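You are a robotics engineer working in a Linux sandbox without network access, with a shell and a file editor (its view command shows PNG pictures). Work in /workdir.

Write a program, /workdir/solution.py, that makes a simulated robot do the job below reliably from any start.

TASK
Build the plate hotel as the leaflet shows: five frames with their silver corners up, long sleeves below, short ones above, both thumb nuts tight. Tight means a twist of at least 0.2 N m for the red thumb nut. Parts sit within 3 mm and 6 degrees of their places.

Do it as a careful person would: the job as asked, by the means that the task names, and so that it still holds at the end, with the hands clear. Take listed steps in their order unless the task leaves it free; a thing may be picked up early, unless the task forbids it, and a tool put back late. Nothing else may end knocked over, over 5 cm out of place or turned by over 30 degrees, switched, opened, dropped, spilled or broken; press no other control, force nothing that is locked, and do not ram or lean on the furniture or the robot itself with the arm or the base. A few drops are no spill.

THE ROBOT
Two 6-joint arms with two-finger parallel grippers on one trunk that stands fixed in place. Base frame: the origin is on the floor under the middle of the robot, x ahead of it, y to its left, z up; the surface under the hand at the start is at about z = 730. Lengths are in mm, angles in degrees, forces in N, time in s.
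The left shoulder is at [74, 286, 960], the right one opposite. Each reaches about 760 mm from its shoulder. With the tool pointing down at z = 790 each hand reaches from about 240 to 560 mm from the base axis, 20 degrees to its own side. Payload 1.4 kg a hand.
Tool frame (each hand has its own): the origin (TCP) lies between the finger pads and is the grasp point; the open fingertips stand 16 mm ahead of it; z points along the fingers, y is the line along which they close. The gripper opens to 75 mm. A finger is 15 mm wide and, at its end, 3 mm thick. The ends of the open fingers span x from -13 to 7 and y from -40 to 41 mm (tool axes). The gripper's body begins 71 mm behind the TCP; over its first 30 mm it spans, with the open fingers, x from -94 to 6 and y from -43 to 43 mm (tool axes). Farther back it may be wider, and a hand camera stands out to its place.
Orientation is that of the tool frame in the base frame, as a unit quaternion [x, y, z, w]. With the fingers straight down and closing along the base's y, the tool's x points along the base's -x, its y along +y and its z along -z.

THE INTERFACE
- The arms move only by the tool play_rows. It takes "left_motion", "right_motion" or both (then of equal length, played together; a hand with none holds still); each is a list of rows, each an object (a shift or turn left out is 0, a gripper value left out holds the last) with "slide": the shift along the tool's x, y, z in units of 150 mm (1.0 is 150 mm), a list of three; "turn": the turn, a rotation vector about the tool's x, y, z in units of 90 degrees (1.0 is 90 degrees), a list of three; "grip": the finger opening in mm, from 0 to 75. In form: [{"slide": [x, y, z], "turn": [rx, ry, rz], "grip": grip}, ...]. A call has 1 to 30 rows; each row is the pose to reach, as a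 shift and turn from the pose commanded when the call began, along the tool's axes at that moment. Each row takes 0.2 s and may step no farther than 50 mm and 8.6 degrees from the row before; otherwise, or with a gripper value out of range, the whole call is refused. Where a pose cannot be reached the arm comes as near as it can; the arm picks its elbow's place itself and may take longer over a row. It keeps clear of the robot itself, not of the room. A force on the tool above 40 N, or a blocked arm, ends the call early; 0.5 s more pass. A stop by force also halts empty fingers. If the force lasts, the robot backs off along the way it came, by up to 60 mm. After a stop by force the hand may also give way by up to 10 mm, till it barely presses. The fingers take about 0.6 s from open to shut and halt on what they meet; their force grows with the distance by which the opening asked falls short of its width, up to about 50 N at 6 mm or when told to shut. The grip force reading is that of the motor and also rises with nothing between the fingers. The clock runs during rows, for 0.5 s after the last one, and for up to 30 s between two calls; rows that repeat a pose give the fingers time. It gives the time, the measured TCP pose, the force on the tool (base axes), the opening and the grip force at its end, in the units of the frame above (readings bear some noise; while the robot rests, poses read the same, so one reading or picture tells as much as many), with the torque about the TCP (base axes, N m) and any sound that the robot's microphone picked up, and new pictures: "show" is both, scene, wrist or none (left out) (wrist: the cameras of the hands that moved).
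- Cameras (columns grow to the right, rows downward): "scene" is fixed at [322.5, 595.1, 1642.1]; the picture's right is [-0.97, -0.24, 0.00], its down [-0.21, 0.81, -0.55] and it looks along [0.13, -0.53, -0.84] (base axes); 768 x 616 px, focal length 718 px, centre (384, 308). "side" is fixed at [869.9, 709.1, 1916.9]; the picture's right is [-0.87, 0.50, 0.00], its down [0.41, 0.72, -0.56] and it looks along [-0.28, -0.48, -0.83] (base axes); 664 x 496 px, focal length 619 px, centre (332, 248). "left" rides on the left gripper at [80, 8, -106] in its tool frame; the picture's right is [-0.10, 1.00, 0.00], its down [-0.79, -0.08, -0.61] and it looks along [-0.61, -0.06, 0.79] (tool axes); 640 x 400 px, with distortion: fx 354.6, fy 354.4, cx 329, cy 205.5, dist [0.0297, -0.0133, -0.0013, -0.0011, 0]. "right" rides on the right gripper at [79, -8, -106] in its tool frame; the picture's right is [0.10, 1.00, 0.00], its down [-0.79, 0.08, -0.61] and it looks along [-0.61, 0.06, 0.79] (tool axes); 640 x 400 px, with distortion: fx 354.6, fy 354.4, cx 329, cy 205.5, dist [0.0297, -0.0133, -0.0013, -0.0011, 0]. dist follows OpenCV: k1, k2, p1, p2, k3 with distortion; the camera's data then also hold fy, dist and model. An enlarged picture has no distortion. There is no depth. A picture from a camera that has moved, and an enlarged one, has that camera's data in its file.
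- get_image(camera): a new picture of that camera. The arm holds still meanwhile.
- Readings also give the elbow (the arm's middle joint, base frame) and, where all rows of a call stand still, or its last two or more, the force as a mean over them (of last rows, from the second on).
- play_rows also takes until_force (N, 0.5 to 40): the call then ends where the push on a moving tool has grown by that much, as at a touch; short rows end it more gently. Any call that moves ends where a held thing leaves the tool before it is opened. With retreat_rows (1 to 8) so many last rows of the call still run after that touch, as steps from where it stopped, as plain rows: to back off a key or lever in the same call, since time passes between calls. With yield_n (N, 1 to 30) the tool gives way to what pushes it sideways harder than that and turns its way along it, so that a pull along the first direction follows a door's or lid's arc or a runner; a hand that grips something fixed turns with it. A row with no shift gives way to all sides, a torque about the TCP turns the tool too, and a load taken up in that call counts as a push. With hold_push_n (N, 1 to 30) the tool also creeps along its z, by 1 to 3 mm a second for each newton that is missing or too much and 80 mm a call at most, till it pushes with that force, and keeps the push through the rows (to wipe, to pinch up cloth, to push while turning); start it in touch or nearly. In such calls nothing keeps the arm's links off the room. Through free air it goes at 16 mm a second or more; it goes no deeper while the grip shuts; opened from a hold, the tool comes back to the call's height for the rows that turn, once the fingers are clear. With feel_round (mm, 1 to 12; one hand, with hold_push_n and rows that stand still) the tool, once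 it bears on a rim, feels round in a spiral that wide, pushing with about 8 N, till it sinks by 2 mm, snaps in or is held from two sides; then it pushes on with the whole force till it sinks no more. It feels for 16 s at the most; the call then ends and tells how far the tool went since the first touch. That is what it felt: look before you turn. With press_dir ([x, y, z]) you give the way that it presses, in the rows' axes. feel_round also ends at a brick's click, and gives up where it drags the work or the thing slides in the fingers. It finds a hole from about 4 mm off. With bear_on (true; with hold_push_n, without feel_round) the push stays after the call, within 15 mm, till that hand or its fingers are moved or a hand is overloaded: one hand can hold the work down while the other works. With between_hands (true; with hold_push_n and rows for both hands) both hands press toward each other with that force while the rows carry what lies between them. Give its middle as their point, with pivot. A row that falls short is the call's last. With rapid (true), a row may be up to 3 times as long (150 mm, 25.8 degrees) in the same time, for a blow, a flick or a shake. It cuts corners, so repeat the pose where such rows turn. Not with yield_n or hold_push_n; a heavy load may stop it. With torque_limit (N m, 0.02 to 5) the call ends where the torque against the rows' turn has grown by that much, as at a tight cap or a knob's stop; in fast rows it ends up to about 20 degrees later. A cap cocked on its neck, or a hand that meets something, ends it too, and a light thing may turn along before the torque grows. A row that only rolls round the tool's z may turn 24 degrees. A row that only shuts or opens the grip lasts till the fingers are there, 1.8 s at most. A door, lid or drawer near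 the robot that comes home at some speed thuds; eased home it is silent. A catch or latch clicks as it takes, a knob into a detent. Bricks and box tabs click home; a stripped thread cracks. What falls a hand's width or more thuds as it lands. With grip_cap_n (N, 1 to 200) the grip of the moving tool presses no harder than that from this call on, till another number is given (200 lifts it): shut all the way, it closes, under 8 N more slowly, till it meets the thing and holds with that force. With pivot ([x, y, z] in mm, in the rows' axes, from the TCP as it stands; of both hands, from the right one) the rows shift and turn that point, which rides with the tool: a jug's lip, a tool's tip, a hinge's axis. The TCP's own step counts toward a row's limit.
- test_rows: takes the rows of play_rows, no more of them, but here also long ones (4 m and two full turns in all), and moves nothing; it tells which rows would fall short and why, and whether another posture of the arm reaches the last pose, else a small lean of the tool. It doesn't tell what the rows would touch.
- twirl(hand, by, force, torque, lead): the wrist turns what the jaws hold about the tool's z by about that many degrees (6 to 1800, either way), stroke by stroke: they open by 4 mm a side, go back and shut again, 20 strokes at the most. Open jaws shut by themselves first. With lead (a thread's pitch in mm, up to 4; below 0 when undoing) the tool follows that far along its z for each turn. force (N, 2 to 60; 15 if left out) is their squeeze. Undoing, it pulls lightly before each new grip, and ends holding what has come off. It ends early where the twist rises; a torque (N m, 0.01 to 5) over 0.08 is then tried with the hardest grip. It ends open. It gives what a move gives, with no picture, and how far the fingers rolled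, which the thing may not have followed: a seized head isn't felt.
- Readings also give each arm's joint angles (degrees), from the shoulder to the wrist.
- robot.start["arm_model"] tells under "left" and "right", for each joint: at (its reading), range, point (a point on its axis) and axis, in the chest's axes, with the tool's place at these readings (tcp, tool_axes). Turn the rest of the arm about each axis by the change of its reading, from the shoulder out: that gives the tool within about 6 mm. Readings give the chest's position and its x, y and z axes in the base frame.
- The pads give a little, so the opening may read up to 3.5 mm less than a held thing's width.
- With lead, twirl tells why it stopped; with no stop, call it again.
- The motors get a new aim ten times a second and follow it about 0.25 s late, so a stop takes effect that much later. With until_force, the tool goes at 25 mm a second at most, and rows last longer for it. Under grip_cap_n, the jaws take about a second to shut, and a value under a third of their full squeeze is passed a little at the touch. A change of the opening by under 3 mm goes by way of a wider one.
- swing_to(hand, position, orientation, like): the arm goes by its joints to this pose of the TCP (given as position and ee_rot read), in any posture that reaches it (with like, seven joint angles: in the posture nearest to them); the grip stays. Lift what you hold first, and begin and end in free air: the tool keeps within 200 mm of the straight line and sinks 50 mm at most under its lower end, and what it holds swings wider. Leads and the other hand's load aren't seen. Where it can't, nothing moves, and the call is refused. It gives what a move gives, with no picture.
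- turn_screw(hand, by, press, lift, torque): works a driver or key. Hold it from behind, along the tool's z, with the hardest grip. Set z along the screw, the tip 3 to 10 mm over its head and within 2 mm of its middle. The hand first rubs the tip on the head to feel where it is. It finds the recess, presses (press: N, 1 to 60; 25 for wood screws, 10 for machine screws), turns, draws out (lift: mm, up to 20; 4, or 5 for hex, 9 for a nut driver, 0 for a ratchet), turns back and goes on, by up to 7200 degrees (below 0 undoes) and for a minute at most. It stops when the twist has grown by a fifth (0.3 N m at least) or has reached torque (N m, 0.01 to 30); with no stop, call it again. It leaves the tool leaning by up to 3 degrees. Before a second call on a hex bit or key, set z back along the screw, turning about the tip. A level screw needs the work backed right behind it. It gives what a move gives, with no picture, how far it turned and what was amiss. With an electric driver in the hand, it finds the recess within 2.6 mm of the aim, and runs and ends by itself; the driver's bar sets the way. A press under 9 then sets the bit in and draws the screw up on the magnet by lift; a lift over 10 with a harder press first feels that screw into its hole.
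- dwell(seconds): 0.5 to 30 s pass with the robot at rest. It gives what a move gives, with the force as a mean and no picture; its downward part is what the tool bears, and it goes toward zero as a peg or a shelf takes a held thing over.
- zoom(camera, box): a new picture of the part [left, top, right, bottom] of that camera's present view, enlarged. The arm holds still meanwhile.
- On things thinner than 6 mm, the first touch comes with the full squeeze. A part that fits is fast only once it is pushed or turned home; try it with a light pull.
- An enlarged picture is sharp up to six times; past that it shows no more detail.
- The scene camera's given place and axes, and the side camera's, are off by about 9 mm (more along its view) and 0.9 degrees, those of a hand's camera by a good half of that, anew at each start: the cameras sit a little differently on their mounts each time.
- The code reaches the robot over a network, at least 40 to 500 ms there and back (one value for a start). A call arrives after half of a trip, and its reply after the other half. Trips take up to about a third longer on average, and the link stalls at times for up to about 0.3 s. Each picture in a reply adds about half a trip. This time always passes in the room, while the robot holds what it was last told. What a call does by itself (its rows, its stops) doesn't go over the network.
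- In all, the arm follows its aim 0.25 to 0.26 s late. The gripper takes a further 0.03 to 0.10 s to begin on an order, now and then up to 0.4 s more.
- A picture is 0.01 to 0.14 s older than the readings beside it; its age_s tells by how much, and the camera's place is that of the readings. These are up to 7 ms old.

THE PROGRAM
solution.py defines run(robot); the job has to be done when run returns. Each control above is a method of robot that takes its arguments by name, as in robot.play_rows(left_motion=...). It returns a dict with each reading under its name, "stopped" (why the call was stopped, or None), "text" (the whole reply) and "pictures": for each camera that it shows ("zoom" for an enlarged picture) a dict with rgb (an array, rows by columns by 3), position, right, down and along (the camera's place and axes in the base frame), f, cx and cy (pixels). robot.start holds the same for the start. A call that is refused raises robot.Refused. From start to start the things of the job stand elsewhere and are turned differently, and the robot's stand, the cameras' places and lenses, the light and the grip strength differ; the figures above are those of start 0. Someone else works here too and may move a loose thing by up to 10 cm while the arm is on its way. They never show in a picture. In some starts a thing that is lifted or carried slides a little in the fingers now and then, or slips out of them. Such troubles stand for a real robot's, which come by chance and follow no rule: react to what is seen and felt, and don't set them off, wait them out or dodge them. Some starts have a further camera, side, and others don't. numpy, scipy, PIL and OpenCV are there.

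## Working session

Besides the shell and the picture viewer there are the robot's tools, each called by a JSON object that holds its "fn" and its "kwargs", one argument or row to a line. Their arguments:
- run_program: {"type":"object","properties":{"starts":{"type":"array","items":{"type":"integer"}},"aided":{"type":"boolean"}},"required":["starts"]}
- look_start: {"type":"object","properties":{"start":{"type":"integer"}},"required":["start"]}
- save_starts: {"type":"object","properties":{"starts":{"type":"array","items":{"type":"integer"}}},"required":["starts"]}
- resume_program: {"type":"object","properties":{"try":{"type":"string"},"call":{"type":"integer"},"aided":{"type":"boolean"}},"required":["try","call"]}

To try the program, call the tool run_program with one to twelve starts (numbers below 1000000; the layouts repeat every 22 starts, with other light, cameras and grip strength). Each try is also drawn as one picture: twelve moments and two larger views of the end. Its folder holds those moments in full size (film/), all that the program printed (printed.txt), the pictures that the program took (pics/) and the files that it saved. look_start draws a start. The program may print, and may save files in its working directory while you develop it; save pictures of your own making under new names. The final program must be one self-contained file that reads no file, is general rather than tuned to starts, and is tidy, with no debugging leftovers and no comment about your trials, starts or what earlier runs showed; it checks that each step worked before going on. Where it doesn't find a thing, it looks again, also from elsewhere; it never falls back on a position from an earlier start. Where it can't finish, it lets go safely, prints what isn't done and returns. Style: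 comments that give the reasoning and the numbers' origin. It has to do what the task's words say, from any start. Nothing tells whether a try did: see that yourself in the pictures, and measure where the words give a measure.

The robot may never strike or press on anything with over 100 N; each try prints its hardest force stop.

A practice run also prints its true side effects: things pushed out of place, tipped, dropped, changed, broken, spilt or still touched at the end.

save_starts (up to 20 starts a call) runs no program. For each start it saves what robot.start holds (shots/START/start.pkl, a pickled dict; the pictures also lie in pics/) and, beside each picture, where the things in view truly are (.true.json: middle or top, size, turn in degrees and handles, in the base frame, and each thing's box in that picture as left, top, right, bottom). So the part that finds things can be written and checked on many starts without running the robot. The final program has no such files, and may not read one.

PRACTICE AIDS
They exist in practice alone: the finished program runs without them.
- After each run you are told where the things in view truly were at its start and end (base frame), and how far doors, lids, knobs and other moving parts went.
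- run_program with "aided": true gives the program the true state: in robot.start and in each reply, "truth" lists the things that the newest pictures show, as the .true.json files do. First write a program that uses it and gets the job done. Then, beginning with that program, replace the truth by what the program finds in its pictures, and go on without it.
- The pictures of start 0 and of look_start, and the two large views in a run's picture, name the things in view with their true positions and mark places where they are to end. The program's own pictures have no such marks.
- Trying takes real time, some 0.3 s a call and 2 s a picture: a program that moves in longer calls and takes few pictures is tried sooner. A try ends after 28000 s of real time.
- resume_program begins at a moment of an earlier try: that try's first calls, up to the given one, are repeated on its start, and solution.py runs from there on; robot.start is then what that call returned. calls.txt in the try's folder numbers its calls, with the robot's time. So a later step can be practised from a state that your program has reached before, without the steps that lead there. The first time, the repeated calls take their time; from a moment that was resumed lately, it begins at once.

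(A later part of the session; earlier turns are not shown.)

{"fn": "run_program", "kwargs": {
  "starts": [3083,3088,3090,3105,3110,3112,3127,3132,3149,3154,3156,2205],
  "aided": true
}}

```text
start 3083: the program ran to its end; ended at 407 s after 201 calls; force stops 0; side effects: none; picture: runs/037_start3083/film.png
truly, at the start (base frame, mm): hotel base middle [496.0, -67.0, 837.0], turned -87.0 degrees; plate frame middle [593.0, 267.0, 739.0], turned 77.0 degrees; long sleeve middle [371.0, -167.0, 756.0], turned 71.0 degrees; long sleeve middle [647.0, -97.0, 750.0], turned -158.0 degrees; plate frame middle [747.0, -194.0, 739.0], turned -1.0 degrees; long sleeve middle [417.0, 70.0, 750.0], turned 19.0 degrees; long sleeve middle [358.0, -22.0, 756.0], turned -100.0 degrees; plate frame middle [456.0, 199.0, 739.0], turned -89.0 degrees; short sleeve middle [341.0, -302.0, 742.0], turned 128.0 degrees; short sleeve middle [537.0, 103.0, 742.0], turned -43.0 degrees; plate frame middle [481.0, -382.0, 739.0], turned 174.0 degrees; short sleeve middle [281.0, -184.0, 742.0], turned -60.0 degrees; short sleeve middle [287.0, -286.0, 742.0], turned 108.0 degrees; plate frame middle [320.0, 197.0, 739.0], turned -104.0 degrees; red thumb nut middle [472.0, -225.0, 738.0], turned 82.0 degrees; red thumb nut middle [488.0, -274.0, 738.0], turned -92.0 degrees
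truly, at the end (base frame, mm): hotel base middle [496.0, -67.0, 837.0], turned -87.0 degrees; plate frame middle [593.0, 267.0, 739.0], turned 77.0 degrees; long sleeve middle [371.0, -167.0, 756.0], turned 71.0 degrees; long sleeve middle [367.0, 64.0, 750.0], turned -146.0 degrees; plate frame middle [747.0, -194.0, 739.0], turned -1.0 degrees; long sleeve middle [417.0, 70.0, 750.0], turned 19.0 degrees; long sleeve middle [358.0, -22.0, 756.0], turned -100.0 degrees; plate frame middle [531.0, -63.0, 753.0], turned -82.0 degrees; short sleeve middle [341.0, -302.0, 742.0], turned 128.0 degrees; short sleeve middle [537.0, 103.0, 742.0], turned -43.0 degrees; plate frame middle [481.0, -382.0, 739.0], turned 174.0 degrees; short sleeve middle [281.0, -184.0, 742.0], turned -60.0 degrees; short sleeve middle [287.0, -286.0, 742.0], turned 108.0 degrees; plate frame middle [320.0, 197.0, 739.0], turned -104.0 degrees; red thumb nut middle [472.0, -225.0, 738.0], turned 82.0 degrees; red thumb nut middle [488.0, -274.0, 738.0], turned -92.0 degrees
At 116 s: injected drop.
At 172 s: a frame cannot be fetched.
At 228 s: a frame cannot be fetched.
At 284 s: a frame cannot be fetched.
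At 341 s: a frame cannot be fetched.
At 397 s: a frame cannot be fetched.
Not done: frame (part 1 of 15) not fitted; long sleeve (part 2 of 15) not fitted; long sleeve (part 3 of 15) not fitted; frame (part 4 of 15) not fitted; long sleeve (part 5 of 15) not fitted; long sleeve (part 6 of 15) not fitted; frame (part 7 of 15) not fitted; short sleeve (part 8 of 15) not fitted; short sleeve (part 9 of 15) not fitted; frame (part 10 of 15) not fitted; short sleeve (part 11 of 15) not fitted; short sleeve (part 12 of 15) not fitted; frame (part 13 of 15) not fitted; thumb nut (part 14 of 15) not fitted; thumb nut (part 15 of 15) not fitted; left thumb nut not tight; right thumb nut not tight.
stack 0 tight set() t 407.2

start 3088: the program ran to its end; ended at 202 s after 112 calls; force stops 0; side effects: none; picture: runs/037_start3088/film.png
truly, at the start (base frame, mm): hotel base middle [590.0, 7.0, 837.0], turned 94.0 degrees; plate frame middle [651.0, 323.0, 739.0], turned -95.0 degrees; long sleeve middle [668.0, 141.0, 750.0], turned 139.0 degrees; long sleeve middle [454.0, -171.0, 750.0], turned -14.0 degrees; plate frame middle [768.0, -211.0, 739.0], turned 69.0 degrees; long sleeve middle [491.0, 25.0, 750.0], turned -36.0 degrees; long sleeve middle [386.0, 160.0, 750.0], turned -164.0 degrees; plate frame middle [511.0, 299.0, 739.0], turned -94.0 degrees; short sleeve middle [325.0, 162.0, 742.0], turned -60.0 degrees; short sleeve middle [354.0, -249.0, 742.0], turned 14.0 degrees; plate frame middle [553.0, -316.0, 739.0], turned 105.0 degrees; short sleeve middle [398.0, -101.0, 742.0], turned 106.0 degrees; short sleeve middle [450.0, -123.0, 742.0], turned -36.0 degrees; plate frame middle [381.0, 300.0, 739.0], turned -85.0 degrees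; red thumb nut middle [523.0, 147.0, 738.0], turned -63.0 degrees; red thumb nut middle [405.0, -161.0, 738.0], turned -110.0 degrees
truly, at the end (base frame, mm): hotel base middle [590.0, 7.0, 837.0], turned 94.0 degrees; plate frame middle [651.0, 323.0, 739.0], turned -95.0 degrees; long sleeve middle [668.0, 141.0, 750.0], turned 139.0 degrees; long sleeve middle [454.0, -171.0, 750.0], turned -14.0 degrees; plate frame middle [768.0, -211.0, 739.0], turned 69.0 degrees; long sleeve middle [491.0, 25.0, 750.0], turned -36.0 degrees; long sleeve middle [386.0, 160.0, 750.0], turned -164.0 degrees; plate frame middle [511.0, 299.0, 739.0], turned -94.0 degrees; short sleeve middle [325.0, 162.0, 742.0], turned -60.0 degrees; short sleeve middle [354.0, -249.0, 742.0], turned 14.0 degrees; plate frame middle [553.0, -316.0, 739.0], turned 105.0 degrees; short sleeve middle [398.0, -101.0, 742.0], turned 106.0 degrees; short sleeve middle [450.0, -123.0, 742.0], turned -36.0 degrees; plate frame middle [590.0, 7.0, 753.0], turned -86.0 degrees; red thumb nut middle [523.0, 147.0, 738.0], turned -63.0 degrees; red thumb nut middle [405.0, -161.0, 738.0], turned -110.0 degrees
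At 76 s: injected drop.
stack 1 tight set() t 201.8

start 3090: the program ran to its end; ended at 180 s after 94 calls; force stops 0; side effects: none; picture: runs/037_start3090/film.png
truly, at the start (base frame, mm): hotel base middle [568.0, -3.0, 837.0], turned -91.0 degrees; plate frame middle [644.0, 218.0, 739.0], turned -92.0 degrees; long sleeve middle [329.0, -56.0, 750.0], turned -50.0 degrees; long sleeve middle [429.0, -58.0, 756.0], turned 143.0 degrees; plate frame middle [663.0, -245.0, 739.0], turned 110.0 degrees; long sleeve middle [458.0, 124.0, 750.0], turned 139.0 degrees; long sleeve middle [433.0, -177.0, 750.0], turned 117.0 degrees; plate frame middle [517.0, 269.0, 739.0], turned -86.0 degrees; short sleeve middle [420.0, 30.0, 748.0], turned 98.0 degrees; short sleeve middle [484.0, 74.0, 742.0], turned -111.0 degrees; plate frame middle [494.0, -355.0, 739.0], turned -90.0 degrees; short sleeve middle [552.0, -191.0, 742.0], turned -93.0 degrees; short sleeve middle [325.0, -130.0, 742.0], turned -33.0 degrees; plate frame middle [383.0, 230.0, 739.0], turned -90.0 degrees; red thumb nut middle [378.0, -293.0, 738.0], turned -19.0 degrees; red thumb nut middle [373.0, -345.0, 738.0], turned 13.0 degrees
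truly, at the end (base frame, mm): hotel base middle [568.0, -3.0, 837.0], turned -91.0 degrees; plate frame middle [644.0, 218.0, 739.0], turned -92.0 degrees; long sleeve middle [329.0, -56.0, 750.0], turned -50.0 degrees; long sleeve middle [429.0, -58.0, 756.0], turned 143.0 degrees; plate frame middle [663.0, -245.0, 739.0], turned 110.0 degrees; long sleeve middle [434.0, 136.0, 739.0], turned 60.0 degrees; long sleeve middle [433.0, -177.0, 750.0], turned 117.0 degrees; plate frame middle [568.0, -3.0, 753.0], turned -91.0 degrees; short sleeve middle [396.0, 43.0, 748.0], turned 88.0 degrees; short sleeve middle [476.0, 74.0, 742.0], turned -106.0 degrees; plate frame middle [494.0, -355.0, 739.0], turned -90.0 degrees; short sleeve middle [552.0, -191.0, 742.0], turned -93.0 degrees; short sleeve middle [325.0, -130.0, 742.0], turned -33.0 degrees; plate frame middle [461.0, 81.0, 748.0], turned -92.0 degrees; red thumb nut middle [378.0, -293.0, 738.0], turned -19.0 degrees; red thumb nut middle [373.0, -345.0, 738.0], turned 13.0 degrees
At 65 s: the frame is not where it was.
At 102 s: injected drop.
stack 1 tight set() t 179.7

start 3105: the program ran to its end; ended at 260 s after 139 calls; force stops 0; side effects: none; picture: runs/037_start3105/film.png
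truly, at the start (base frame, mm): hotel base middle [496.0, -67.0, 837.0], turned -87.0 degrees; plate frame middle [593.0, 267.0, 739.0], turned 77.0 degrees; long sleeve middle [371.0, -167.0, 756.0], turned 71.0 degrees; long sleeve middle [647.0, -97.0, 750.0], turned -158.0 degrees; plate frame middle [747.0, -194.0, 739.0], turned -1.0 degrees; long sleeve middle [417.0, 70.0, 750.0], turned 19.0 degrees; long sleeve middle [358.0, -22.0, 756.0], turned -100.0 degrees; plate frame middle [456.0, 199.0, 739.0], turned -89.0 degrees; short sleeve middle [341.0, -302.0, 742.0], turned 128.0 degrees; short sleeve middle [537.0, 103.0, 742.0], turned -43.0 degrees; plate frame middle [481.0, -382.0, 739.0], turned 174.0 degrees; short sleeve middle [281.0, -184.0, 742.0], turned -60.0 degrees; short sleeve middle [287.0, -286.0, 742.0], turned 108.0 degrees; plate frame middle [320.0, 197.0, 739.0], turned -104.0 degrees; red thumb nut middle [472.0, -225.0, 738.0], turned 82.0 degrees; red thumb nut middle [488.0, -274.0, 738.0], turned -92.0 degrees
truly, at the end (base frame, mm): hotel base middle [496.0, -67.0, 837.0], turned -87.0 degrees; plate frame middle [593.0, 267.0, 739.0], turned 77.0 degrees; long sleeve middle [371.0, -167.0, 756.0], turned 71.0 degrees; long sleeve middle [647.0, -97.0, 750.0], turned -158.0 degrees; plate frame middle [747.0, -194.0, 739.0], turned -1.0 degrees; long sleeve middle [417.0, 70.0, 750.0], turned 19.0 degrees; long sleeve middle [358.0, -22.0, 756.0], turned -100.0 degrees; plate frame middle [471.0, 194.0, 739.0], turned -75.0 degrees; short sleeve middle [341.0, -302.0, 742.0], turned 128.0 degrees; short sleeve middle [536.0, 103.0, 742.0], turned -44.0 degrees; plate frame middle [496.0, -67.0, 753.0], turned -88.0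 degrees; short sleeve middle [281.0, -184.0, 742.0], turned -60.0 degrees; short sleeve middle [287.0, -286.0, 742.0], turned 108.0 degrees; plate frame middle [320.0, 197.0, 739.0], turned -104.0 degrees; red thumb nut middle [472.0, -225.0, 738.0], turned 82.0 degrees; red thumb nut middle [488.0, -274.0, 738.0], turned -92.0 degrees
At 75 s: injected drop.
At 191 s: stopped in row 6 (left hand): the held thing left the tool; the commanded pose is now the measured one.
stack 1 tight set() t 259.1

start 3110: the program ran to its end; ended at 376 s after 204 calls; force stops 0; side effects: none; picture: runs/037_start3110/film.png
truly, at the start (base frame, mm): hotel base middle [590.0, 7.0, 837.0], turned 94.0 degrees; plate frame middle [651.0, 323.0, 739.0], turned -95.0 degrees; long sleeve middle [668.0, 141.0, 750.0], turned 139.0 degrees; long sleeve middle [454.0, -171.0, 750.0], turned -14.0 degrees; plate frame middle [768.0, -211.0, 739.0], turned 69.0 degrees; long sleeve middle [491.0, 25.0, 750.0], turned -36.0 degrees; long sleeve middle [386.0, 160.0, 750.0], turned -164.0 degrees; plate frame middle [511.0, 299.0, 739.0], turned -94.0 degrees; short sleeve middle [325.0, 162.0, 742.0], turned -60.0 degrees; short sleeve middle [354.0, -249.0, 742.0], turned 14.0 degrees; plate frame middle [553.0, -316.0, 739.0], turned 105.0 degrees; short sleeve middle [398.0, -101.0, 742.0], turned 106.0 degrees; short sleeve middle [450.0, -123.0, 742.0], turned -36.0 degrees; plate frame middle [381.0, 300.0, 739.0], turned -85.0 degrees; red thumb nut middle [523.0, 147.0, 738.0], turned -63.0 degrees; red thumb nut middle [405.0, -161.0, 738.0], turned -110.0 degrees
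truly, at the end (base frame, mm): hotel base middle [590.0, 7.0, 837.0], turned 94.0 degrees; plate frame middle [651.0, 323.0, 739.0], turned -95.0 degrees; long sleeve middle [668.0, 141.0, 750.0], turned 139.0 degrees; long sleeve middle [454.0, -171.0, 750.0], turned -14.0 degrees; plate frame middle [768.0, -211.0, 739.0], turned 69.0 degrees; long sleeve middle [491.0, 25.0, 750.0], turned -36.0 degrees; long sleeve middle [386.0, 160.0, 750.0], turned -164.0 degrees; plate frame middle [590.0, 7.0, 753.0], turned -86.0 degrees; short sleeve middle [325.0, 162.0, 742.0], turned -60.0 degrees; short sleeve middle [354.0, -249.0, 742.0], turned 14.0 degrees; plate frame middle [553.0, -316.0, 739.0], turned 105.0 degrees; short sleeve middle [398.0, -101.0, 742.0], turned 106.0 degrees; short sleeve middle [450.0, -123.0, 742.0], turned -36.0 degrees; plate frame middle [380.0, 332.0, 739.0], turned -47.0 degrees; red thumb nut middle [523.0, 147.0, 738.0], turned -63.0 degrees; red thumb nut middle [405.0, -161.0, 738.0], turned -110.0 degrees
At 77 s: injected drop.
At 135 s: the frame is not where it was.
At 191 s: the frame is not where it was.
At 249 s: the frame lies the other way up.
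At 267 s: the frame lies the other way up.
stack 1 tight set() t 376.3

start 3112: the program ran to its end; ended at 291 s after 153 calls; force stops 0; side effects: none; picture: runs/037_start3112/film.png
truly, at the start (base frame, mm): hotel base middle [568.0, -3.0, 837.0], turned -91.0 degrees; plate frame middle [644.0, 218.0, 739.0], turned -92.0 degrees; long sleeve middle [329.0, -56.0, 750.0], turned -50.0 degrees; long sleeve middle [429.0, -58.0, 756.0], turned 143.0 degrees; plate frame middle [663.0, -245.0, 739.0], turned 110.0 degrees; long sleeve middle [458.0, 124.0, 750.0], turned 139.0 degrees; long sleeve middle [433.0, -177.0, 750.0], turned 117.0 degrees; plate frame middle [517.0, 269.0, 739.0], turned -86.0 degrees; short sleeve middle [420.0, 30.0, 748.0], turned 98.0 degrees; short sleeve middle [484.0, 74.0, 742.0], turned -111.0 degrees; plate frame middle [494.0, -355.0, 739.0], turned -90.0 degrees; short sleeve middle [552.0, -191.0, 742.0], turned -93.0 degrees; short sleeve middle [325.0, -130.0, 742.0], turned -33.0 degrees; plate frame middle [383.0, 230.0, 739.0], turned -90.0 degrees; red thumb nut middle [378.0, -293.0, 738.0], turned -19.0 degrees; red thumb nut middle [373.0, -345.0, 738.0], turned 13.0 degrees
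truly, at the end (base frame, mm): hotel base middle [568.0, -3.0, 837.0], turned -91.0 degrees; plate frame middle [644.0, 218.0, 739.0], turned -92.0 degrees; long sleeve middle [329.0, -56.0, 750.0], turned -50.0 degrees; long sleeve middle [429.0, -58.0, 756.0], turned 143.0 degrees; plate frame middle [663.0, -245.0, 739.0], turned 110.0 degrees; long sleeve middle [458.0, 125.0, 750.0], turned 139.0 degrees; long sleeve middle [432.0, -160.0, 739.0], turned -144.0 degrees; plate frame middle [568.0, -3.0, 753.0], turned -91.0 degrees; short sleeve middle [420.0, 30.0, 748.0], turned 98.0 degrees; short sleeve middle [473.0, 115.0, 742.0], turned -46.0 degrees; plate frame middle [494.0, -355.0, 739.0], turned -90.0 degrees; short sleeve middle [552.0, -191.0, 742.0], turned -93.0 degrees; short sleeve middle [325.0, -130.0, 742.0], turned -33.0 degrees; plate frame middle [392.0, -351.0, 745.0], turned 84.0 degrees; red thumb nut middle [394.0, -302.0, 738.0], turned -11.0 degrees; red thumb nut middle [376.0, -346.0, 738.0], turned 12.0 degrees
At 81 s: injected drop.
stack 1 tight set() t 290.2

start 3127: the program ran to its end; ended at 408 s after 225 calls; force stops 0; side effects: none; picture: runs/037_start3127/film.png
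truly, at the start (base frame, mm): hotel base middle [496.0, -67.0, 837.0], turned -87.0 degrees; plate frame middle [593.0, 267.0, 739.0], turned 77.0 degrees; long sleeve middle [371.0, -167.0, 756.0], turned 71.0 degrees; long sleeve middle [647.0, -97.0, 750.0], turned -158.0 degrees; plate frame middle [747.0, -194.0, 739.0], turned -1.0 degrees; long sleeve middle [417.0, 70.0, 750.0], turned 19.0 degrees; long sleeve middle [358.0, -22.0, 756.0], turned -100.0 degrees; plate frame middle [456.0, 199.0, 739.0], turned -89.0 degrees; short sleeve middle [341.0, -302.0, 742.0], turned 128.0 degrees; short sleeve middle [537.0, 103.0, 742.0], turned -43.0 degrees; plate frame middle [481.0, -382.0, 739.0], turned 174.0 degrees; short sleeve middle [281.0, -184.0, 742.0], turned -60.0 degrees; short sleeve middle [287.0, -286.0, 742.0], turned 108.0 degrees; plate frame middle [320.0, 197.0, 739.0], turned -104.0 degrees; red thumb nut middle [472.0, -225.0, 738.0], turned 82.0 degrees; red thumb nut middle [488.0, -274.0, 738.0], turned -92.0 degrees
truly, at the end (base frame, mm): hotel base middle [496.0, -67.0, 837.0], turned -87.0 degrees; plate frame middle [593.0, 267.0, 739.0], turned 77.0 degrees; long sleeve middle [499.0, -151.0, 776.0], turned 59.0 degrees; long sleeve middle [491.0, 17.0, 776.0], turned -144.0 degrees; plate frame middle [747.0, -194.0, 739.0], turned -1.0 degrees; long sleeve middle [417.0, 70.0, 750.0], turned 19.0 degrees; long sleeve middle [358.0, -22.0, 756.0], turned -100.0 degrees; plate frame middle [495.0, -67.0, 753.0], turned -87.0 degrees; short sleeve middle [341.0, -302.0, 742.0], turned 128.0 degrees; short sleeve middle [537.0, 103.0, 742.0], turned -43.0 degrees; plate frame middle [496.0, -67.0, 805.0], turned -87.0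 degrees; short sleeve middle [281.0, -184.0, 742.0], turned -60.0 degrees; short sleeve middle [287.0, -286.0, 742.0], turned 108.0 degrees; plate frame middle [320.0, 197.0, 739.0], turned -104.0 degrees; red thumb nut middle [472.0, -225.0, 738.0], turned 82.0 degrees; red thumb nut middle [488.0, -274.0, 738.0], turned -92.0 degrees
truly, parts that move: spray bottle trigger turns from 0 (shut) to 20 (open) degrees: -0 at the start, -0 to -0 on the way, -0 at the end
At 264 s: injected drop.
stack 4 tight set() t 407.6

start 3132: the program ran to its end; ended at 468 s after 284 calls; force stops 0; side effects: none; picture: runs/037_start3132/film.png
truly, at the start (base frame, mm): hotel base middle [590.0, 7.0, 837.0], turned 94.0 degrees; plate frame middle [651.0, 323.0, 739.0], turned -95.0 degrees; long sleeve middle [668.0, 141.0, 750.0], turned 139.0 degrees; long sleeve middle [454.0, -171.0, 750.0], turned -14.0 degrees; plate frame middle [768.0, -211.0, 739.0], turned 69.0 degrees; long sleeve middle [491.0, 25.0, 750.0], turned -36.0 degrees; long sleeve middle [386.0, 160.0, 750.0], turned -164.0 degrees; plate frame middle [511.0, 299.0, 739.0], turned -94.0 degrees; short sleeve middle [325.0, 162.0, 742.0], turned -60.0 degrees; short sleeve middle [354.0, -249.0, 742.0], turned 14.0 degrees; plate frame middle [553.0, -316.0, 739.0], turned 105.0 degrees; short sleeve middle [398.0, -101.0, 742.0], turned 106.0 degrees; short sleeve middle [450.0, -123.0, 742.0], turned -36.0 degrees; plate frame middle [381.0, 300.0, 739.0], turned -85.0 degrees; red thumb nut middle [523.0, 147.0, 738.0], turned -63.0 degrees; red thumb nut middle [405.0, -161.0, 738.0], turned -110.0 degrees
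truly, at the end (base frame, mm): hotel base middle [590.0, 7.0, 837.0], turned 94.0 degrees; plate frame middle [651.0, 323.0, 739.0], turned -95.0 degrees; long sleeve middle [585.0, 91.0, 776.0], turned 126.0 degrees; long sleeve middle [596.0, -77.0, 776.0], turned -12.0 degrees; plate frame middle [768.0, -211.0, 739.0], turned 69.0 degrees; long sleeve middle [485.0, 23.0, 739.0], turned -73.0 degrees; long sleeve middle [386.0, 160.0, 750.0], turned -164.0 degrees; plate frame middle [591.0, 7.0, 805.0], turned -86.0 degrees; short sleeve middle [325.0, 162.0, 742.0], turned -60.0 degrees; short sleeve middle [354.0, -249.0, 742.0], turned 14.0 degrees; plate frame middle [553.0, -316.0, 739.0], turned 105.0 degrees; short sleeve middle [398.0, -101.0, 742.0], turned 106.0 degrees; short sleeve middle [450.0, -123.0, 742.0], turned -36.0 degrees; plate frame middle [591.0, 7.0, 753.0], turned -86.0 degrees; red thumb nut middle [330.0, 30.0, 738.0], turned -46.0 degrees; red thumb nut middle [405.0, -161.0, 738.0], turned -110.0 degrees
At 272 s: injected drop.
At 377 s: the fingers do not get round the thumb nut.
stack 4 tight set() t 468.1

start 3149: the program ran to its end; ended at 514 s after 301 calls; force stops 0; side effects: none; picture: runs/037_start3149/film.png
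truly, at the start (base frame, mm): hotel base middle [496.0, -67.0, 837.0], turned -87.0 degrees; plate frame middle [593.0, 267.0, 739.0], turned 77.0 degrees; long sleeve middle [371.0, -167.0, 756.0], turned 71.0 degrees; long sleeve middle [647.0, -97.0, 750.0], turned -158.0 degrees; plate frame middle [747.0, -194.0, 739.0], turned -1.0 degrees; long sleeve middle [417.0, 70.0, 750.0], turned 19.0 degrees; long sleeve middle [358.0, -22.0, 756.0], turned -100.0 degrees; plate frame middle [456.0, 199.0, 739.0], turned -89.0 degrees; short sleeve middle [341.0, -302.0, 742.0], turned 128.0 degrees; short sleeve middle [537.0, 103.0, 742.0], turned -43.0 degrees; plate frame middle [481.0, -382.0, 739.0], turned 174.0 degrees; short sleeve middle [281.0, -184.0, 742.0], turned -60.0 degrees; short sleeve middle [287.0, -286.0, 742.0], turned 108.0 degrees; plate frame middle [320.0, 197.0, 739.0], turned -104.0 degrees; red thumb nut middle [472.0, -225.0, 738.0], turned 82.0 degrees; red thumb nut middle [488.0, -274.0, 738.0], turned -92.0 degrees
truly, at the end (base frame, mm): hotel base middle [496.0, -67.0, 837.0], turned -87.0 degrees; plate frame middle [593.0, 267.0, 739.0], turned 77.0 degrees; long sleeve middle [500.0, -151.0, 776.0], turned 67.0 degrees; long sleeve middle [492.0, 17.0, 776.0], turned -142.0 degrees; plate frame middle [747.0, -194.0, 739.0], turned -1.0 degrees; long sleeve middle [417.0, 70.0, 750.0], turned 19.0 degrees; long sleeve middle [358.0, -22.0, 756.0], turned -100.0 degrees; plate frame middle [495.0, -67.0, 753.0], turned -87.0 degrees; short sleeve middle [341.0, -302.0, 742.0], turned 128.0 degrees; short sleeve middle [537.0, 103.0, 742.0], turned -43.0 degrees; plate frame middle [496.0, -67.0, 805.0], turned -87.0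 degrees; short sleeve middle [281.0, -184.0, 742.0], turned -60.0 degrees; short sleeve middle [287.0, -286.0, 742.0], turned 108.0 degrees; plate frame middle [320.0, 197.0, 739.0], turned -104.0 degrees; red thumb nut middle [472.0, -225.0, 738.0], turned 82.0 degrees; red thumb nut middle [488.0, -274.0, 738.0], turned -92.0 degrees
At 51 s: the frame has been moved.
At 262 s: injected drop.
At 308 s: a frame cannot be fetched.
At 370 s: the frame is not where it was.
stack 4 tight set() t 513.3

start 3154: the program ran to its end; ended at 499 s after 323 calls; force stops 0; side effects: none; picture: runs/037_start3154/film.png
truly, at the start (base frame, mm): hotel base middle [590.0, 7.0, 837.0], turned 94.0 degrees; plate frame middle [651.0, 323.0, 739.0], turned -95.0 degrees; long sleeve middle [668.0, 141.0, 750.0], turned 139.0 degrees; long sleeve middle [454.0, -171.0, 750.0], turned -14.0 degrees; plate frame middle [768.0, -211.0, 739.0], turned 69.0 degrees; long sleeve middle [491.0, 25.0, 750.0], turned -36.0 degrees; long sleeve middle [386.0, 160.0, 750.0], turned -164.0 degrees; plate frame middle [511.0, 299.0, 739.0], turned -94.0 degrees; short sleeve middle [325.0, 162.0, 742.0], turned -60.0 degrees; short sleeve middle [354.0, -249.0, 742.0], turned 14.0 degrees; plate frame middle [553.0, -316.0, 739.0], turned 105.0 degrees; short sleeve middle [398.0, -101.0, 742.0], turned 106.0 degrees; short sleeve middle [450.0, -123.0, 742.0], turned -36.0 degrees; plate frame middle [381.0, 300.0, 739.0], turned -85.0 degrees; red thumb nut middle [523.0, 147.0, 738.0], turned -63.0 degrees; red thumb nut middle [405.0, -161.0, 738.0], turned -110.0 degrees
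truly, at the end (base frame, mm): hotel base middle [590.0, 7.0, 837.0], turned 94.0 degrees; plate frame middle [591.0, 7.0, 857.0], turned -86.0 degrees; long sleeve middle [584.0, 91.0, 776.0], turned 128.0 degrees; long sleeve middle [596.0, -77.0, 776.0], turned -10.0 degrees; plate frame middle [768.0, -211.0, 739.0], turned 69.0 degrees; long sleeve middle [596.0, -77.0, 828.0], turned -54.0 degrees; long sleeve middle [584.0, 91.0, 828.0], turned -163.0 degrees; plate frame middle [590.0, 7.0, 805.0], turned -86.0 degrees; short sleeve middle [325.0, 162.0, 742.0], turned -60.0 degrees; short sleeve middle [354.0, -249.0, 742.0], turned 14.0 degrees; plate frame middle [553.0, -316.0, 739.0], turned 105.0 degrees; short sleeve middle [398.0, -101.0, 742.0], turned 106.0 degrees; short sleeve middle [450.0, -123.0, 742.0], turned -36.0 degrees; plate frame middle [591.0, 7.0, 753.0], turned -86.0 degrees; red thumb nut middle [523.0, 147.0, 738.0], turned -63.0 degrees; red thumb nut middle [405.0, -161.0, 738.0], turned -110.0 degrees
At 372 s: injected drop.
stack 7 tight set() t 499.1

start 3156: the program ran to its end; ended at 499 s after 302 calls; force stops 0; side effects: none; picture: runs/037_start3156/film.png
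truly, at the start (base frame, mm): hotel base middle [568.0, -3.0, 837.0], turned -91.0 degrees; plate frame middle [644.0, 218.0, 739.0], turned -92.0 degrees; long sleeve middle [329.0, -56.0, 750.0], turned -50.0 degrees; long sleeve middle [429.0, -58.0, 756.0], turned 143.0 degrees; plate frame middle [663.0, -245.0, 739.0], turned 110.0 degrees; long sleeve middle [458.0, 124.0, 750.0], turned 139.0 degrees; long sleeve middle [433.0, -177.0, 750.0], turned 117.0 degrees; plate frame middle [517.0, 269.0, 739.0], turned -86.0 degrees; short sleeve middle [420.0, 30.0, 748.0], turned 98.0 degrees; short sleeve middle [484.0, 74.0, 742.0], turned -111.0 degrees; plate frame middle [494.0, -355.0, 739.0], turned -90.0 degrees; short sleeve middle [552.0, -191.0, 742.0], turned -93.0 degrees; short sleeve middle [325.0, -130.0, 742.0], turned -33.0 degrees; plate frame middle [383.0, 230.0, 739.0], turned -90.0 degrees; red thumb nut middle [378.0, -293.0, 738.0], turned -19.0 degrees; red thumb nut middle [373.0, -345.0, 738.0], turned 13.0 degrees
truly, at the end (base frame, mm): hotel base middle [568.0, -3.0, 837.0], turned -91.0 degrees; plate frame middle [644.0, 218.0, 739.0], turned -92.0 degrees; long sleeve middle [568.0, -87.0, 828.0], turned -80.0 degrees; long sleeve middle [570.0, 81.0, 828.0], turned -167.0 degrees; plate frame middle [663.0, -245.0, 739.0], turned 110.0 degrees; long sleeve middle [570.0, 81.0, 776.0], turned 142.0 degrees; long sleeve middle [568.0, -87.0, 776.0], turned 124.0 degrees; plate frame middle [569.0, -3.0, 805.0], turned -91.0 degrees; short sleeve middle [420.0, 30.0, 748.0], turned 98.0 degrees; short sleeve middle [484.0, 74.0, 742.0], turned -111.0 degrees; plate frame middle [569.0, -3.0, 857.0], turned -91.0 degrees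; short sleeve middle [552.0, -191.0, 742.0], turned -93.0 degrees; short sleeve middle [325.0, -130.0, 742.0], turned -33.0 degrees; plate frame middle [568.0, -3.0, 753.0], turned -91.0 degrees; red thumb nut middle [378.0, -293.0, 738.0], turned -19.0 degrees; red thumb nut middle [373.0, -345.0, 738.0], turned 13.0 degrees
At 363 s: injected drop.
stack 7 tight set() t 498.8

start 2205: the program ran to its end; ended at 141 s after 93 calls; force stops 0; side effects: none; picture: runs/037_start2205/film.png
truly, at the start (base frame, mm): hotel base middle [596.0, 32.0, 837.0], turned -125.0 degrees; plate frame middle [634.0, 279.0, 739.0], turned -98.0 degrees; long sleeve middle [355.0, 148.0, 750.0], turned -151.0 degrees; long sleeve middle [309.0, -244.0, 750.0], turned 114.0 degrees; plate frame middle [682.0, -233.0, 739.0], turned -100.0 degrees; long sleeve middle [335.0, -357.0, 750.0], turned -69.0 degrees; long sleeve middle [445.0, -89.0, 750.0], turned -171.0 degrees; plate frame middle [503.0, 278.0, 739.0], turned -95.0 degrees; short sleeve middle [371.0, -267.0, 742.0], turned -163.0 degrees; short sleeve middle [425.0, -195.0, 742.0], turned 65.0 degrees; plate frame middle [536.0, -202.0, 739.0], turned -85.0 degrees; short sleeve middle [353.0, -157.0, 742.0], turned -63.0 degrees; short sleeve middle [331.0, -14.0, 742.0], turned 115.0 degrees; plate frame middle [371.0, 294.0, 739.0], turned -94.0 degrees; red thumb nut middle [356.0, -83.0, 738.0], turned 5.0 degrees; red thumb nut middle [513.0, -352.0, 738.0], turned 70.0 degrees
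truly, at the end (base frame, mm): hotel base middle [518.0, 22.0, 837.0], turned -93.0 degrees; plate frame middle [634.0, 279.0, 739.0], turned -98.0 degrees; long sleeve middle [355.0, 148.0, 750.0], turned -151.0 degrees; long sleeve middle [309.0, -244.0, 750.0], turned 114.0 degrees; plate frame middle [682.0, -233.0, 739.0], turned -100.0 degrees; long sleeve middle [335.0, -357.0, 750.0], turned -69.0 degrees; long sleeve middle [445.0, -89.0, 750.0], turned -171.0 degrees; plate frame middle [503.0, 278.0, 739.0], turned -95.0 degrees; short sleeve middle [371.0, -267.0, 742.0], turned -163.0 degrees; short sleeve middle [425.0, -195.0, 742.0], turned 65.0 degrees; plate frame middle [536.0, -202.0, 739.0], turned -85.0 degrees; short sleeve middle [353.0, -157.0, 742.0], turned -63.0 degrees; short sleeve middle [331.0, -14.0, 742.0], turned 115.0 degrees; plate frame middle [518.0, 22.0, 753.0], turned -93.0 degrees; red thumb nut middle [356.0, -83.0, 738.0], turned 5.0 degrees; red thumb nut middle [513.0, -352.0, 738.0], turned 70.0 degrees
stack 1 tight set() t 141.0
```

```bash
cd /workdir/runs; for s in 3083 3090 3105 3110; do echo "== $s"; sed -n '/INJECTED/,$p' 037_start$s/say.txt | grep -av "pic \|STATE\|station\|trim\|  left \|sank\|sunk" | cut -c1-230 | head -42; done
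```

```text
== 3083
 116.1 INJECTED left [497.17 -75.19 967.36]
 116.1 MISHAP injected drop
 171.6   swarm 0.22 [526.3  -71.78 762.08] [-0.07  0.01 -1.  ]
 171.6   settled [(array([524.72, -71.78, 752.46]), -82.63630918081036, 179.09871271432382, 0.4696377976928732), (array([524.88, -70.96, 753.03]), -82.9108945231312, 0.05386671097467358, 0.5611310324844985)]
 171.6 MISHAP a frame cannot be fetched
 227.7   swarm 0.22 [524.09 -70.38 745.51] [0.09 0.01 1.  ]
 227.7   settled [(array([524.77, -70.59, 753.18]), 96.96779235520408, 0.4773721085483624, 0.5431806635435761), (array([524.6 , -71.2 , 752.66]), 97.22262907251387, 179.6691376568845, 0.4494951759910042)]
 227.7 MISHAP a frame cannot be fetched
 284.2   swarm 0.22 [525.53 -69.19 763.16] [-0.09 -0.02 -1.  ]
 284.2   settled [(array([524.14, -70.59, 752.86]), -82.68657614496799, 179.34031113887164, 0.48313578448772676), (array([524.51, -70.02, 753.  ]), -82.90587230821149, 0.08919225399397933, 0.5804138700199666)]
 284.2 MISHAP a frame cannot be fetched
 340.6   swarm 0.22 [525.95 -69.03 763.53] [-0.1  -0.01 -0.99]
 340.6   settled [(array([524.34, -70.53, 752.34]), 97.49475659909122, 178.96115551177203, 0.4729106789815873), (array([524.52, -69.86, 752.98]), 97.159194940377, 0.07712578509058575, 0.577788956155076)]
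 340.6 MISHAP a frame cannot be fetched
 397.1   swarm 0.22 [523.81 -71.38 744.21] [0.07 0.   1.  ]
 397.1   settled [(array([524.47, -69.89, 753.01]), -82.84164277189291, 0.0722282629436987, 0.5565282700806142), (array([524.09, -70.33, 752.7 ]), -82.70125068523303, 179.14161131255744, 0.4593407864263323)]
 397.1 MISHAP a frame cannot be fetched
 397.1 END cpu 92.95
== 3090
 101.9 INJECTED left [536.81  42.09 982.92]
 101.9 MISHAP injected drop
 108.6 take frame left [514.1  276.36 730.01] cost 6.62 tilt 39.98 width 47 pitch 0 thread 65.0
 117.6   way up frame 0.91 0.72
 125.6   shut 46.2 60.1
 168.1   down to 112.52 seat 14 115.14 [ 0.06  0.18  0.03  0.19 -0.23  0.  ]
 169.4   TEXT  [[1.0, 0.0, 0.0], [0.0, 1.0, 0.0], [0.0, 0.0, 1.0]] | heard: thud
 175.0   found at 14.12 14 False
 179.7   found at 13.06 14 True
 179.7 END cpu 28.96
== 3105
  75.0 INJECTED left [500.99  -5.89 998.06]
  75.0 MISHAP injected drop
 125.4   swarm 0.26 [500.68  -5.54 768.72] [ 0.01 -0.   -1.  ]
 125.4   settled [(array([499.57,  -5.36, 757.23]), -98.45000894596971, 176.67665225756974, 0.4636499786398899), (array([500.08,  -7.39, 758.15]), -98.18938887875976, 2.8256379635190236, 0.5167597688374497)]
 125.4 fetch to [460. 180. 730.] -75.0 0.0
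 125.4 take frame right [500.66  -5.6  748.58] cost 12.76 tilt 35.02 width 47 pitch 0 rescue 65.0
 139.2   way up frame 0.63 0.58
 145.5   shut 46.2 58.9
 165.4 take frame left [458.51 184.2  730.3 ] cost 6.59 tilt 39.91 width 47 pitch 0 thread 65.0
 180.1   way up frame 0.83 0.68
 186.4   shut 46.2 59.0
 190.6 MISHAP stopped in row 6 (left hand): the held thing left the tool; the commanded pose is now the measured one
 197.2 take frame right [ 470.58 -389.77  729.98] cost 10.54 tilt 34.02 width 47 pitch 0 thread 65.0
 205.7   way up frame 0.83 0.62
 211.7   shut 46.2 59.2
 251.2   down to 119.05 seat 14 121.66 [-0.11 -0.01  0.39 -0.26  0.19 -0.  ]
 252.3   TEXT  [[1.0, 0.0, 0.0], [0.0, 1.0, 0.0], [0.0, 0.0, 1.0]] | heard: thud
 259.1   found at 13.88 14 True
 259.1 END cpu 43.37
== 3110
  76.7 INJECTED left [580.67 -15.28 961.44]
  76.7 MISHAP injected drop
 122.7   swarm 0.14 [579.08 -17.7  941.36] [ 0.01 -0.    1.  ]
 122.7   settled [(array([580.41, -17.86, 953.12]), 89.95739056954382, 1.5977135492517183, 0.4280810272045028), (array([580.78, -18.1 , 952.19]), 90.18169787563326, 178.31033920041028, 0.39758749133749133)]
 122.7 fetch to [ 400. -300.  730.] -105.0 0.0
 122.7 take frame right [582.21 -17.59 944.13] cost 6.45 tilt 44.67 width 47 pitch 0 rescue 65.0
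 134.8 MISHAP the frame is not where it was
 179.3   swarm 0.15 [579.56 -17.89 961.07] [ 0.01  0.02 -1.  ]
 179.3   settled [(array([581.83, -17.79, 950.91]), -89.92755084007624, 176.89978997342573, 0.311110811464585), (array([581.19, -17.08, 953.33]), -89.94024817949881, 1.2197425281072762, 0.43118962522076043)]
 179.3 fetch to [380.   300.   732.69] 90.0 10.0
 179.3 take frame left [582.71 -17.07 944.17] cost 5.04 tilt 54.69 width 47 pitch 0 rescue 65.0
 190.9 MISHAP the frame is not where it was
 235.7   swarm 0.16 [581.2  -19.31 959.61] [ 0.02  0.   -1.  ]
 235.7   settled [(array([581.99, -17.44, 951.64]), 90.10444917991887, 177.2932042721728, 0.29099958949096877), (array([581.48, -16.91, 953.38]), 90.05833772664377, 1.1922457926620582, 0.43098740089072246)]
 235.7 fetch to [ 380.   -360.    742.53] 19.37 15.0
 235.7 take frame left [582.8  -17.18 944.2 ] cost 12.95 tilt 85.3 width 6 pitch 0 rescue 24.0
 248.6   way up frame 0.64 0.75
 248.6 MISHAP the frame lies the other way up
 257.0 fetch to [ 400.   -400.    744.94] -7.58 21.09
 257.0 take frame left [584.26 -17.45 959.24] cost 13.06 tilt 87.47 width 6 pitch 180 rescue 24.0
 267.3   way up frame 0.63 0.84
 267.3 MISHAP the frame lies the other way up
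 276.0 fetch to [380.   320.   741.74] 133.08 21.09
 276.0 take frame right [583.42 -17.87 942.9 ] cost 14.21 tilt 85.87 width 6 pitch 0 rescue 24.0
 286.9   way up frame 0.64 0.45
 293.7   shut 5.5 56.8
 314.9 take frame left [511.22 286.92 729.95] cost 7.0 tilt 39.99 width 47 pitch 0 thread 65.0
 329.2   way up frame 0.92 0.71
 334.9   shut 46.0 56.6
 364.9   down to 112.52 seat 14 113.77 [ 0.07  0.18 -0.39  0.44 -0.07  0.22]
 365.9   TEXT  [[1.0, 0.0, 0.0], [0.0, 1.0, 0.0], [0.0, 0.0, 1.0]] | heard: thud
 371.5   found at 14.3 14 False
 376.3   found at 13.13 14 True
 376.3 END cpu 78.56
```

```bash
cd /workdir/runs; for s in 3088 3112 3127 3132 3149 3154 3156; do echo "== $s"; sed -n '/INJECTED/,$p' 037_start$s/say.txt | grep -a "swarm\|settled\|fetch\|take\|MISHAP\|way up\|TEXT\|shut\|INJ" | sed 's/\[\[1.0.*heard/heard/' | cut -c1-200 | head -24; done; cat /workdir/dev/st.py; ls 037_start3083
```

```text
== 3088
  76.0 INJECTED left [581.36 -11.92 973.16]
  76.0 MISHAP injected drop
 121.7   swarm 0.42 [585.5  -17.8  945.59] [-0.01  0.01  1.  ]
 121.7   settled [(array([584.66, -18.53, 953.92]), -89.32030675367221, 0.3391600929019668, 0.8415091664579891), (array([585.34, -18.47, 952.91]), -89.0647491637885, 179.74618273206454, 0.629704691631
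 121.7 fetch to [ 400. -300.  730.] -105.0 0.0
 121.7 take frame right [584.87 -18.72 944.89] cost 4.32 tilt 50.11 width 47 pitch 0 rescue 65.0
 134.3   way up frame 0.66 0.49
 139.9   shut 46.2 57.3
 156.6 take frame right [ 412.4  -299.06  730.02] cost 9.61 tilt 45.01 width 47 pitch 0 thread 65.0
 163.4   way up frame 0.72 0.34
 169.6   shut 46.2 56.4
== 3112
  81.3 INJECTED left [556.27  21.58 983.25]
  81.3 MISHAP injected drop
 133.6   swarm 0.6 [497.74  -6.84 737.19] [-0.03 -0.01  1.  ]
 133.6   settled [(array([497.8 ,  -5.34, 750.48]), 95.0564094838365, 6.1402452090389845, 0.49693283382338727), (array([498.13,  -5.4 , 749.36]), 94.93781977892532, 174.2995940116959, 0.58281152402653
 133.6 fetch to [380. 220. 748.] -75.0 180.0
 133.6 take frame right [497.74  -5.9  758.49] cost 2.99 tilt 40.95 width 47 pitch 180 rescue 65.0
 147.3   way up frame 0.78 0.58
 155.1   shut 46.2 60.0
 175.3 fetch to [ 400.   -240.    800.47] -0.0 72.77
 175.3 take frame left [380.1  224.46 747.97] cost 4.72 tilt 20.03 width 47 pitch 180 rescue 65.0
 189.9   way up frame 0.77 0.53
 196.3   shut 46.5 60.4
 221.2 take frame left [513.97 277.78 730.01] cost 6.65 tilt 39.98 width 47 pitch 0 thread 65.0
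 233.7   way up frame 0.86 0.69
 241.0   shut 46.2 60.2
 284.5   TEXT  heard: thud
== 3127
 264.0 INJECTED right [497.57 -73.13 968.72]
 264.0 MISHAP injected drop
 312.9   swarm 0.33 [ 548.93 -112.75  763.07] [-0.28  0.07 -0.96]
 312.9   settled [(array([ 546.83, -115.94,  749.8 ]), -63.63067000573916, 166.23933842727266, 0.4332737810945264), (array([ 545.12, -112.85,  755.98]), -63.61806618886977, 13.528037237422344, 0.56388
 312.9 fetch to [ 460. -420.  730.] -120.0 0.0
 312.9 take frame right [ 542.42 -113.66  747.16] cost 12.15 tilt 40.88 width 47 pitch 0 rescue 65.0
 325.9   way up frame 0.67 0.44
 331.9   shut 46.4 59.1
 351.9 take frame right [ 463.23 -420.79  729.92] cost 6.08 tilt 39.94 width 47 pitch 0 thread 65.0
 358.6   way up frame 0.79 0.66
 364.6   shut 46.1 59.0
== 3132
 272.1 INJECTED left [545.9   18.7  985.34]
 272.1 MISHAP injected drop
 321.5   swarm 0.35 [521.64  47.72 745.2 ] [-0.21  0.12  0.97]
 321.5   settled [(array([519.94,  49.5 , 755.04]), 111.89977599255357, 10.515343708592054, 0.5472270702031269), (array([519.7 ,  47.25, 752.36]), 112.02565470731932, 169.6404219796659, 0.439152577489
 321.5 fetch to [480. 260. 730.] 90.0 0.0
 321.5 take frame left [520.98  47.87 746.03] cost 6.33 tilt 26.52 width 47 pitch 0 rescue 65.0
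 333.3   way up frame 0.7 0.35
 339.4   shut 46.4 56.9
 358.2 fetch to [320.  20. 730.] -60.0 0.0
 358.2 take nut left [531.   143.7  735.66] cost 22.18 tilt 6.23 width 27.2 pitch 0 thread 45.2
 368.1   way up nut 0.89 0.46
 377.3 MISHAP the fingers do not get round the thumb nut
 385.3 fetch to [320.  20. 730.] -60.0 0.0
 385.3 take nut left [530.79 145.18 735.72] cost 36.58 tilt 7.58 width 27.2 pitch 0 fetch 45.2
 393.7   way up nut 0.87 0.52
 400.3   shut 25.9 56.5
 417.9 take frame left [482.05 258.92 729.92] cost 8.96 tilt 45.04 width 47 pitch 0 thread 65.0
 425.7   way up frame 0.89 0.73
 432.7   shut 46.2 57.3
== 3149
 261.5 INJECTED right [ 499.19 -126.94  990.73]
 261.5 MISHAP injected drop
 308.0   swarm 0.27 [ 511.38 -121.95  771.94] [-0.1   0.02 -0.99]
 308.0   settled [(array([ 508.98, -124.32,  765.44]), -79.80768987229285, 171.02978296997625, 0.3895974559025815), (array([ 508.15, -122.07,  765.14]), -79.75030126818969, 6.86496705618435, 0.4656638
 308.0 MISHAP a frame cannot be fetched
 357.1   swarm 0.28 [ 509.13 -122.54  755.34] [ 0.13 -0.04  0.99]
 357.1   settled [(array([ 508.32, -125.64,  763.33]), -79.36642905894044, 4.442350153627889, 0.44255412875698397), (array([ 508.24, -123.8 ,  764.23]), -79.32025059128439, 172.98047453686033, 0.38228
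 357.1 fetch to [ 460. -420.  730.] 60.0 0.0
 357.1 take frame right [ 507.28 -125.05  754.11] cost 7.54 tilt 48.77 width 47 pitch 0 rescue 65.0
 370.4 MISHAP the frame is not where it was
 417.6   swarm 0.28 [ 509.32 -123.21  755.11] [ 0.14 -0.04  0.99]
 417.6   settled [(array([ 508.61, -122.53,  764.47]), 100.09377008506449, 7.498329210248164, 0.44318986907727353), (array([ 509.94, -123.41,  766.43]), 100.33397446377053, 168.2882817885562, 0.373116
 417.6 fetch to [ 460. -420.  730.] 60.0 0.0
 417.6 take frame right [ 507.28 -123.93  755.92] cost 17.65 tilt 29.15 width 47 pitch 0 rescue 65.0
 430.1   way up frame 0.51 0.46
 436.0   shut 46.1 58.8
 455.1 take frame right [ 465.03 -420.16  730.38] cost 5.63 tilt 40.2 width 47 pitch 0 thread 65.0
 461.7   way up frame 0.84 0.69
 468.6   shut 46.1 58.6
== 3154
 372.0 INJECTED left [577.98 -13.49 969.91]
 372.0 MISHAP injected drop
 414.8   swarm 0.14 [582.31 -20.73 960.41] [ 0.04 -0.01 -1.  ]
 414.8   settled [(array([583.69, -20.75, 951.55]), 87.71982449292044, 177.5497758413566, 0.34069565393377976), (array([583.1 , -20.23, 952.71]), 88.26521922191102, 1.1993336866234354, 0.4212017276422
 414.8 fetch to [420. 240. 730.] -45.0 0.0
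 414.8 take frame right [583.98 -20.5  943.79] cost 4.8 tilt 48.46 width 47 pitch 0 rescue 65.0
 425.0   way up frame 0.66 0.63
 430.4   shut 46.6 56.4
 444.5 take frame left [424.25 248.9  730.51] cost 11.27 tilt 44.73 width 47 pitch 0 thread 65.0
 456.9   way up frame 0.78 0.6
 463.5   shut 46.2 56.7
== 3156
 363.0 INJECTED right [546.91 -28.36 980.73]
 363.0 MISHAP injected drop
 409.2   swarm 0.3 [546.43 -54.99 871.5 ] [0.31 0.91 0.28]
 409.2   settled [(array([549.1 , -48.08, 874.89]), 62.13072530397447, 76.53308154570007, 0.732587405632289), (array([548.49, -48.96, 874.01]), 63.74261949018264, 103.42439274378525, 0.677397647309983
 409.2 fetch to [440.   220.   732.69] -105.0 10.0
 409.2 take frame left [546.18 -56.33 872.8 ] cost 4.39 tilt 84.98 width 47 pitch 270 rescue 65.0
 422.5   way up frame 0.8 0.59
 429.2   shut 46.4 60.0
 448.3 take frame left [442.45 220.07 730.08] cost 6.98 tilt 39.93 width 47 pitch 0 thread 65.0
 454.4   way up frame 0.91 0.7
 460.5   shut 46.1 60.5
"""load a saved state: from st import *; job=state(run,t)"""
from env import *
import types,re
g=build('m1','m2','m3','m5','m6','m4','m7','dbg');globals().update(g)
m=types.ModuleType('sol');m.__dict__.update(g);sys.modules['sol']=m
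def state(run,t,call=None):
    L=[l.split() for l in open('/workdir/runs/%s/say.txt'%run) if 'STATE' in l and float(l.split()[0])<=t] if call is None else [[0,0,call]]
    d=pickle.load(open('/workdir/runs/%s/state_%s.pkl'%(run,L[-1][2]),'rb'))[0]
    for p in d['world'].parts: p.shape=SHAPES[p.kind]
    vars(d['world']).setdefault('wary',False);vars(d['world']).setdefault('mirages',[]);vars(d['world']).setdefault('failed_sites',[])
    return types.SimpleNamespace(**d)
def logat(run,t): return min(pickle.load(open('/workdir/runs/%s/log.pkl'%run,'rb')),key=lambda e:abs(e['t']-t))
def near(run,t,side):
    j=state(run,t);w=j.world;a=logat(run,t)[side];w.arms[side].q=a['q'];q=w.joints(side);c=balls(side,q[None],a['open'])
    print('pad',apply(fk(side,q),PAD),'tilt',np.arccos(-fk(side,q)[2,2])/DEG,'room',w.room_gaps(c).ravel(),'lowest',(c[0,:,2]-c[0,:,3]).min())
    for p in w.parts:
        s,T=w.solid(p);d=s.distance(apply(inv(T),c[0,:,:3]))-c[0,:,3]
        if d.min()<25: print('  ',p.kind,T[:3,3],round(d.min(),1),'ball',d.argmin(),c[0,d.argmin()])
    return j
def picture(run,t,camera):
    """first picture of that camera taken after t; only the first and last ones of a run are kept"""
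    d='/workdir/runs/%s/'%run
    calls=[float(l.split()[1]) for l in open(d+'calls.txt') if l.split()[-1] in('get_image','zoom')]
    files=sorted((f for f in glob.glob(d+'pics/*.png') if not os.path.basename(f).startswith('000')),key=lambda f:int(os.path.basename(f).split('_')[0]))
    n=[int(os.path.basename(f).split('_')[0]) for f in files];k=int(np.diff(n).argmax())+1 if len(files)<len(calls) else len(files)
    pairs=list(zip(calls[:k],files[:k]))+(list(zip(calls[k-len(files):],files[k:])) if k<len(files) else [])
    for c,f in pairs:
        if t-.15<c<t+6 and f.endswith(camera+'.png'):
            p=json.load(open(f[:-4]+'.json'));p['rgb']=cv2.imread(f)[...,::-1].copy();return p
def replay(run,t,camera,name=None):
    j=state(run,t);w=j.world;L=[e for e in pickle.load(open('/workdir/runs/%s/log.pkl'%run,'rb')) if e['t']<=t+.06][-1]
    for s,a in w.arms.items(): a.q,a.opening,a.load=L[s]['q'],L[s]['open'],L[s]['load'];a.play=L[s]['way']*1.;a.passed=a.q
    v=View(camera,picture(run,t,name or camera))
    if camera in SIGN: w.arms[camera].q=ik(camera,v.given@inv(w.mounts[camera]))[0]
    return j,w,v
calls.txt
d001_scene.jpg
d002_side.jpg
d003_right.jpg
d004_left.jpg
d005_left.jpg
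d006_left.jpg
d007_left.jpg
d008_right.jpg
d009_right.jpg
d010_right.jpg
d011_right.jpg
d012_scene.jpg
d013_right.jpg
d014_left.jpg
d015_side.jpg
d016_scene.jpg
d017_right.jpg
d018_right.jpg
d019_right.jpg
d020_scene.jpg
d021_left.jpg
d022_left.jpg
d023_scene.jpg
d024_left.jpg
d025_right.jpg
d026_left.jpg
d027_left.jpg
d028_left.jpg
d029_right.jpg
d030_right.jpg
d031_right.jpg
d032_scene.jpg
d033_scene.jpg
d034_left.jpg
d035_right.jpg
d036_left.jpg
d037_left.jpg
d038_left.jpg
d039_right.jpg
d040_right.jpg
d041_right.jpg
d042_scene.jpg
d043_scene.jpg
d044_left.jpg
d045_right.jpg
d046_left.jpg
d047_left.jpg
d048_left.jpg
d049_right.jpg
d050_right.jpg
d051_right.jpg
d052_scene.jpg
d053_scene.jpg
d054_left.jpg
d055_right.jpg
d056_left.jpg
d057_left.jpg
d058_left.jpg
d059_right.jpg
d060_right.jpg
d061_right.jpg
d062_scene.jpg
d063_scene.jpg
d064_left.jpg
d065_right.jpg
d066_left.jpg
d067_left.jpg
d068_left.jpg
d069_right.jpg
d070_right.jpg
d071_right.jpg
d072_scene.jpg
film
film.png
log.pkl
pics
printed.txt
say.txt
solution.py
state_114.pkl
state_115.pkl
state_117.pkl
state_142.pkl
state_143.pkl
state_145.pkl
state_170.pkl
state_171.pkl
state_173.pkl
state_198.pkl
state_24.pkl
state_40.pkl
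state_56.pkl
state_61.pkl
state_86.pkl
state_87.pkl
state_89.pkl
```

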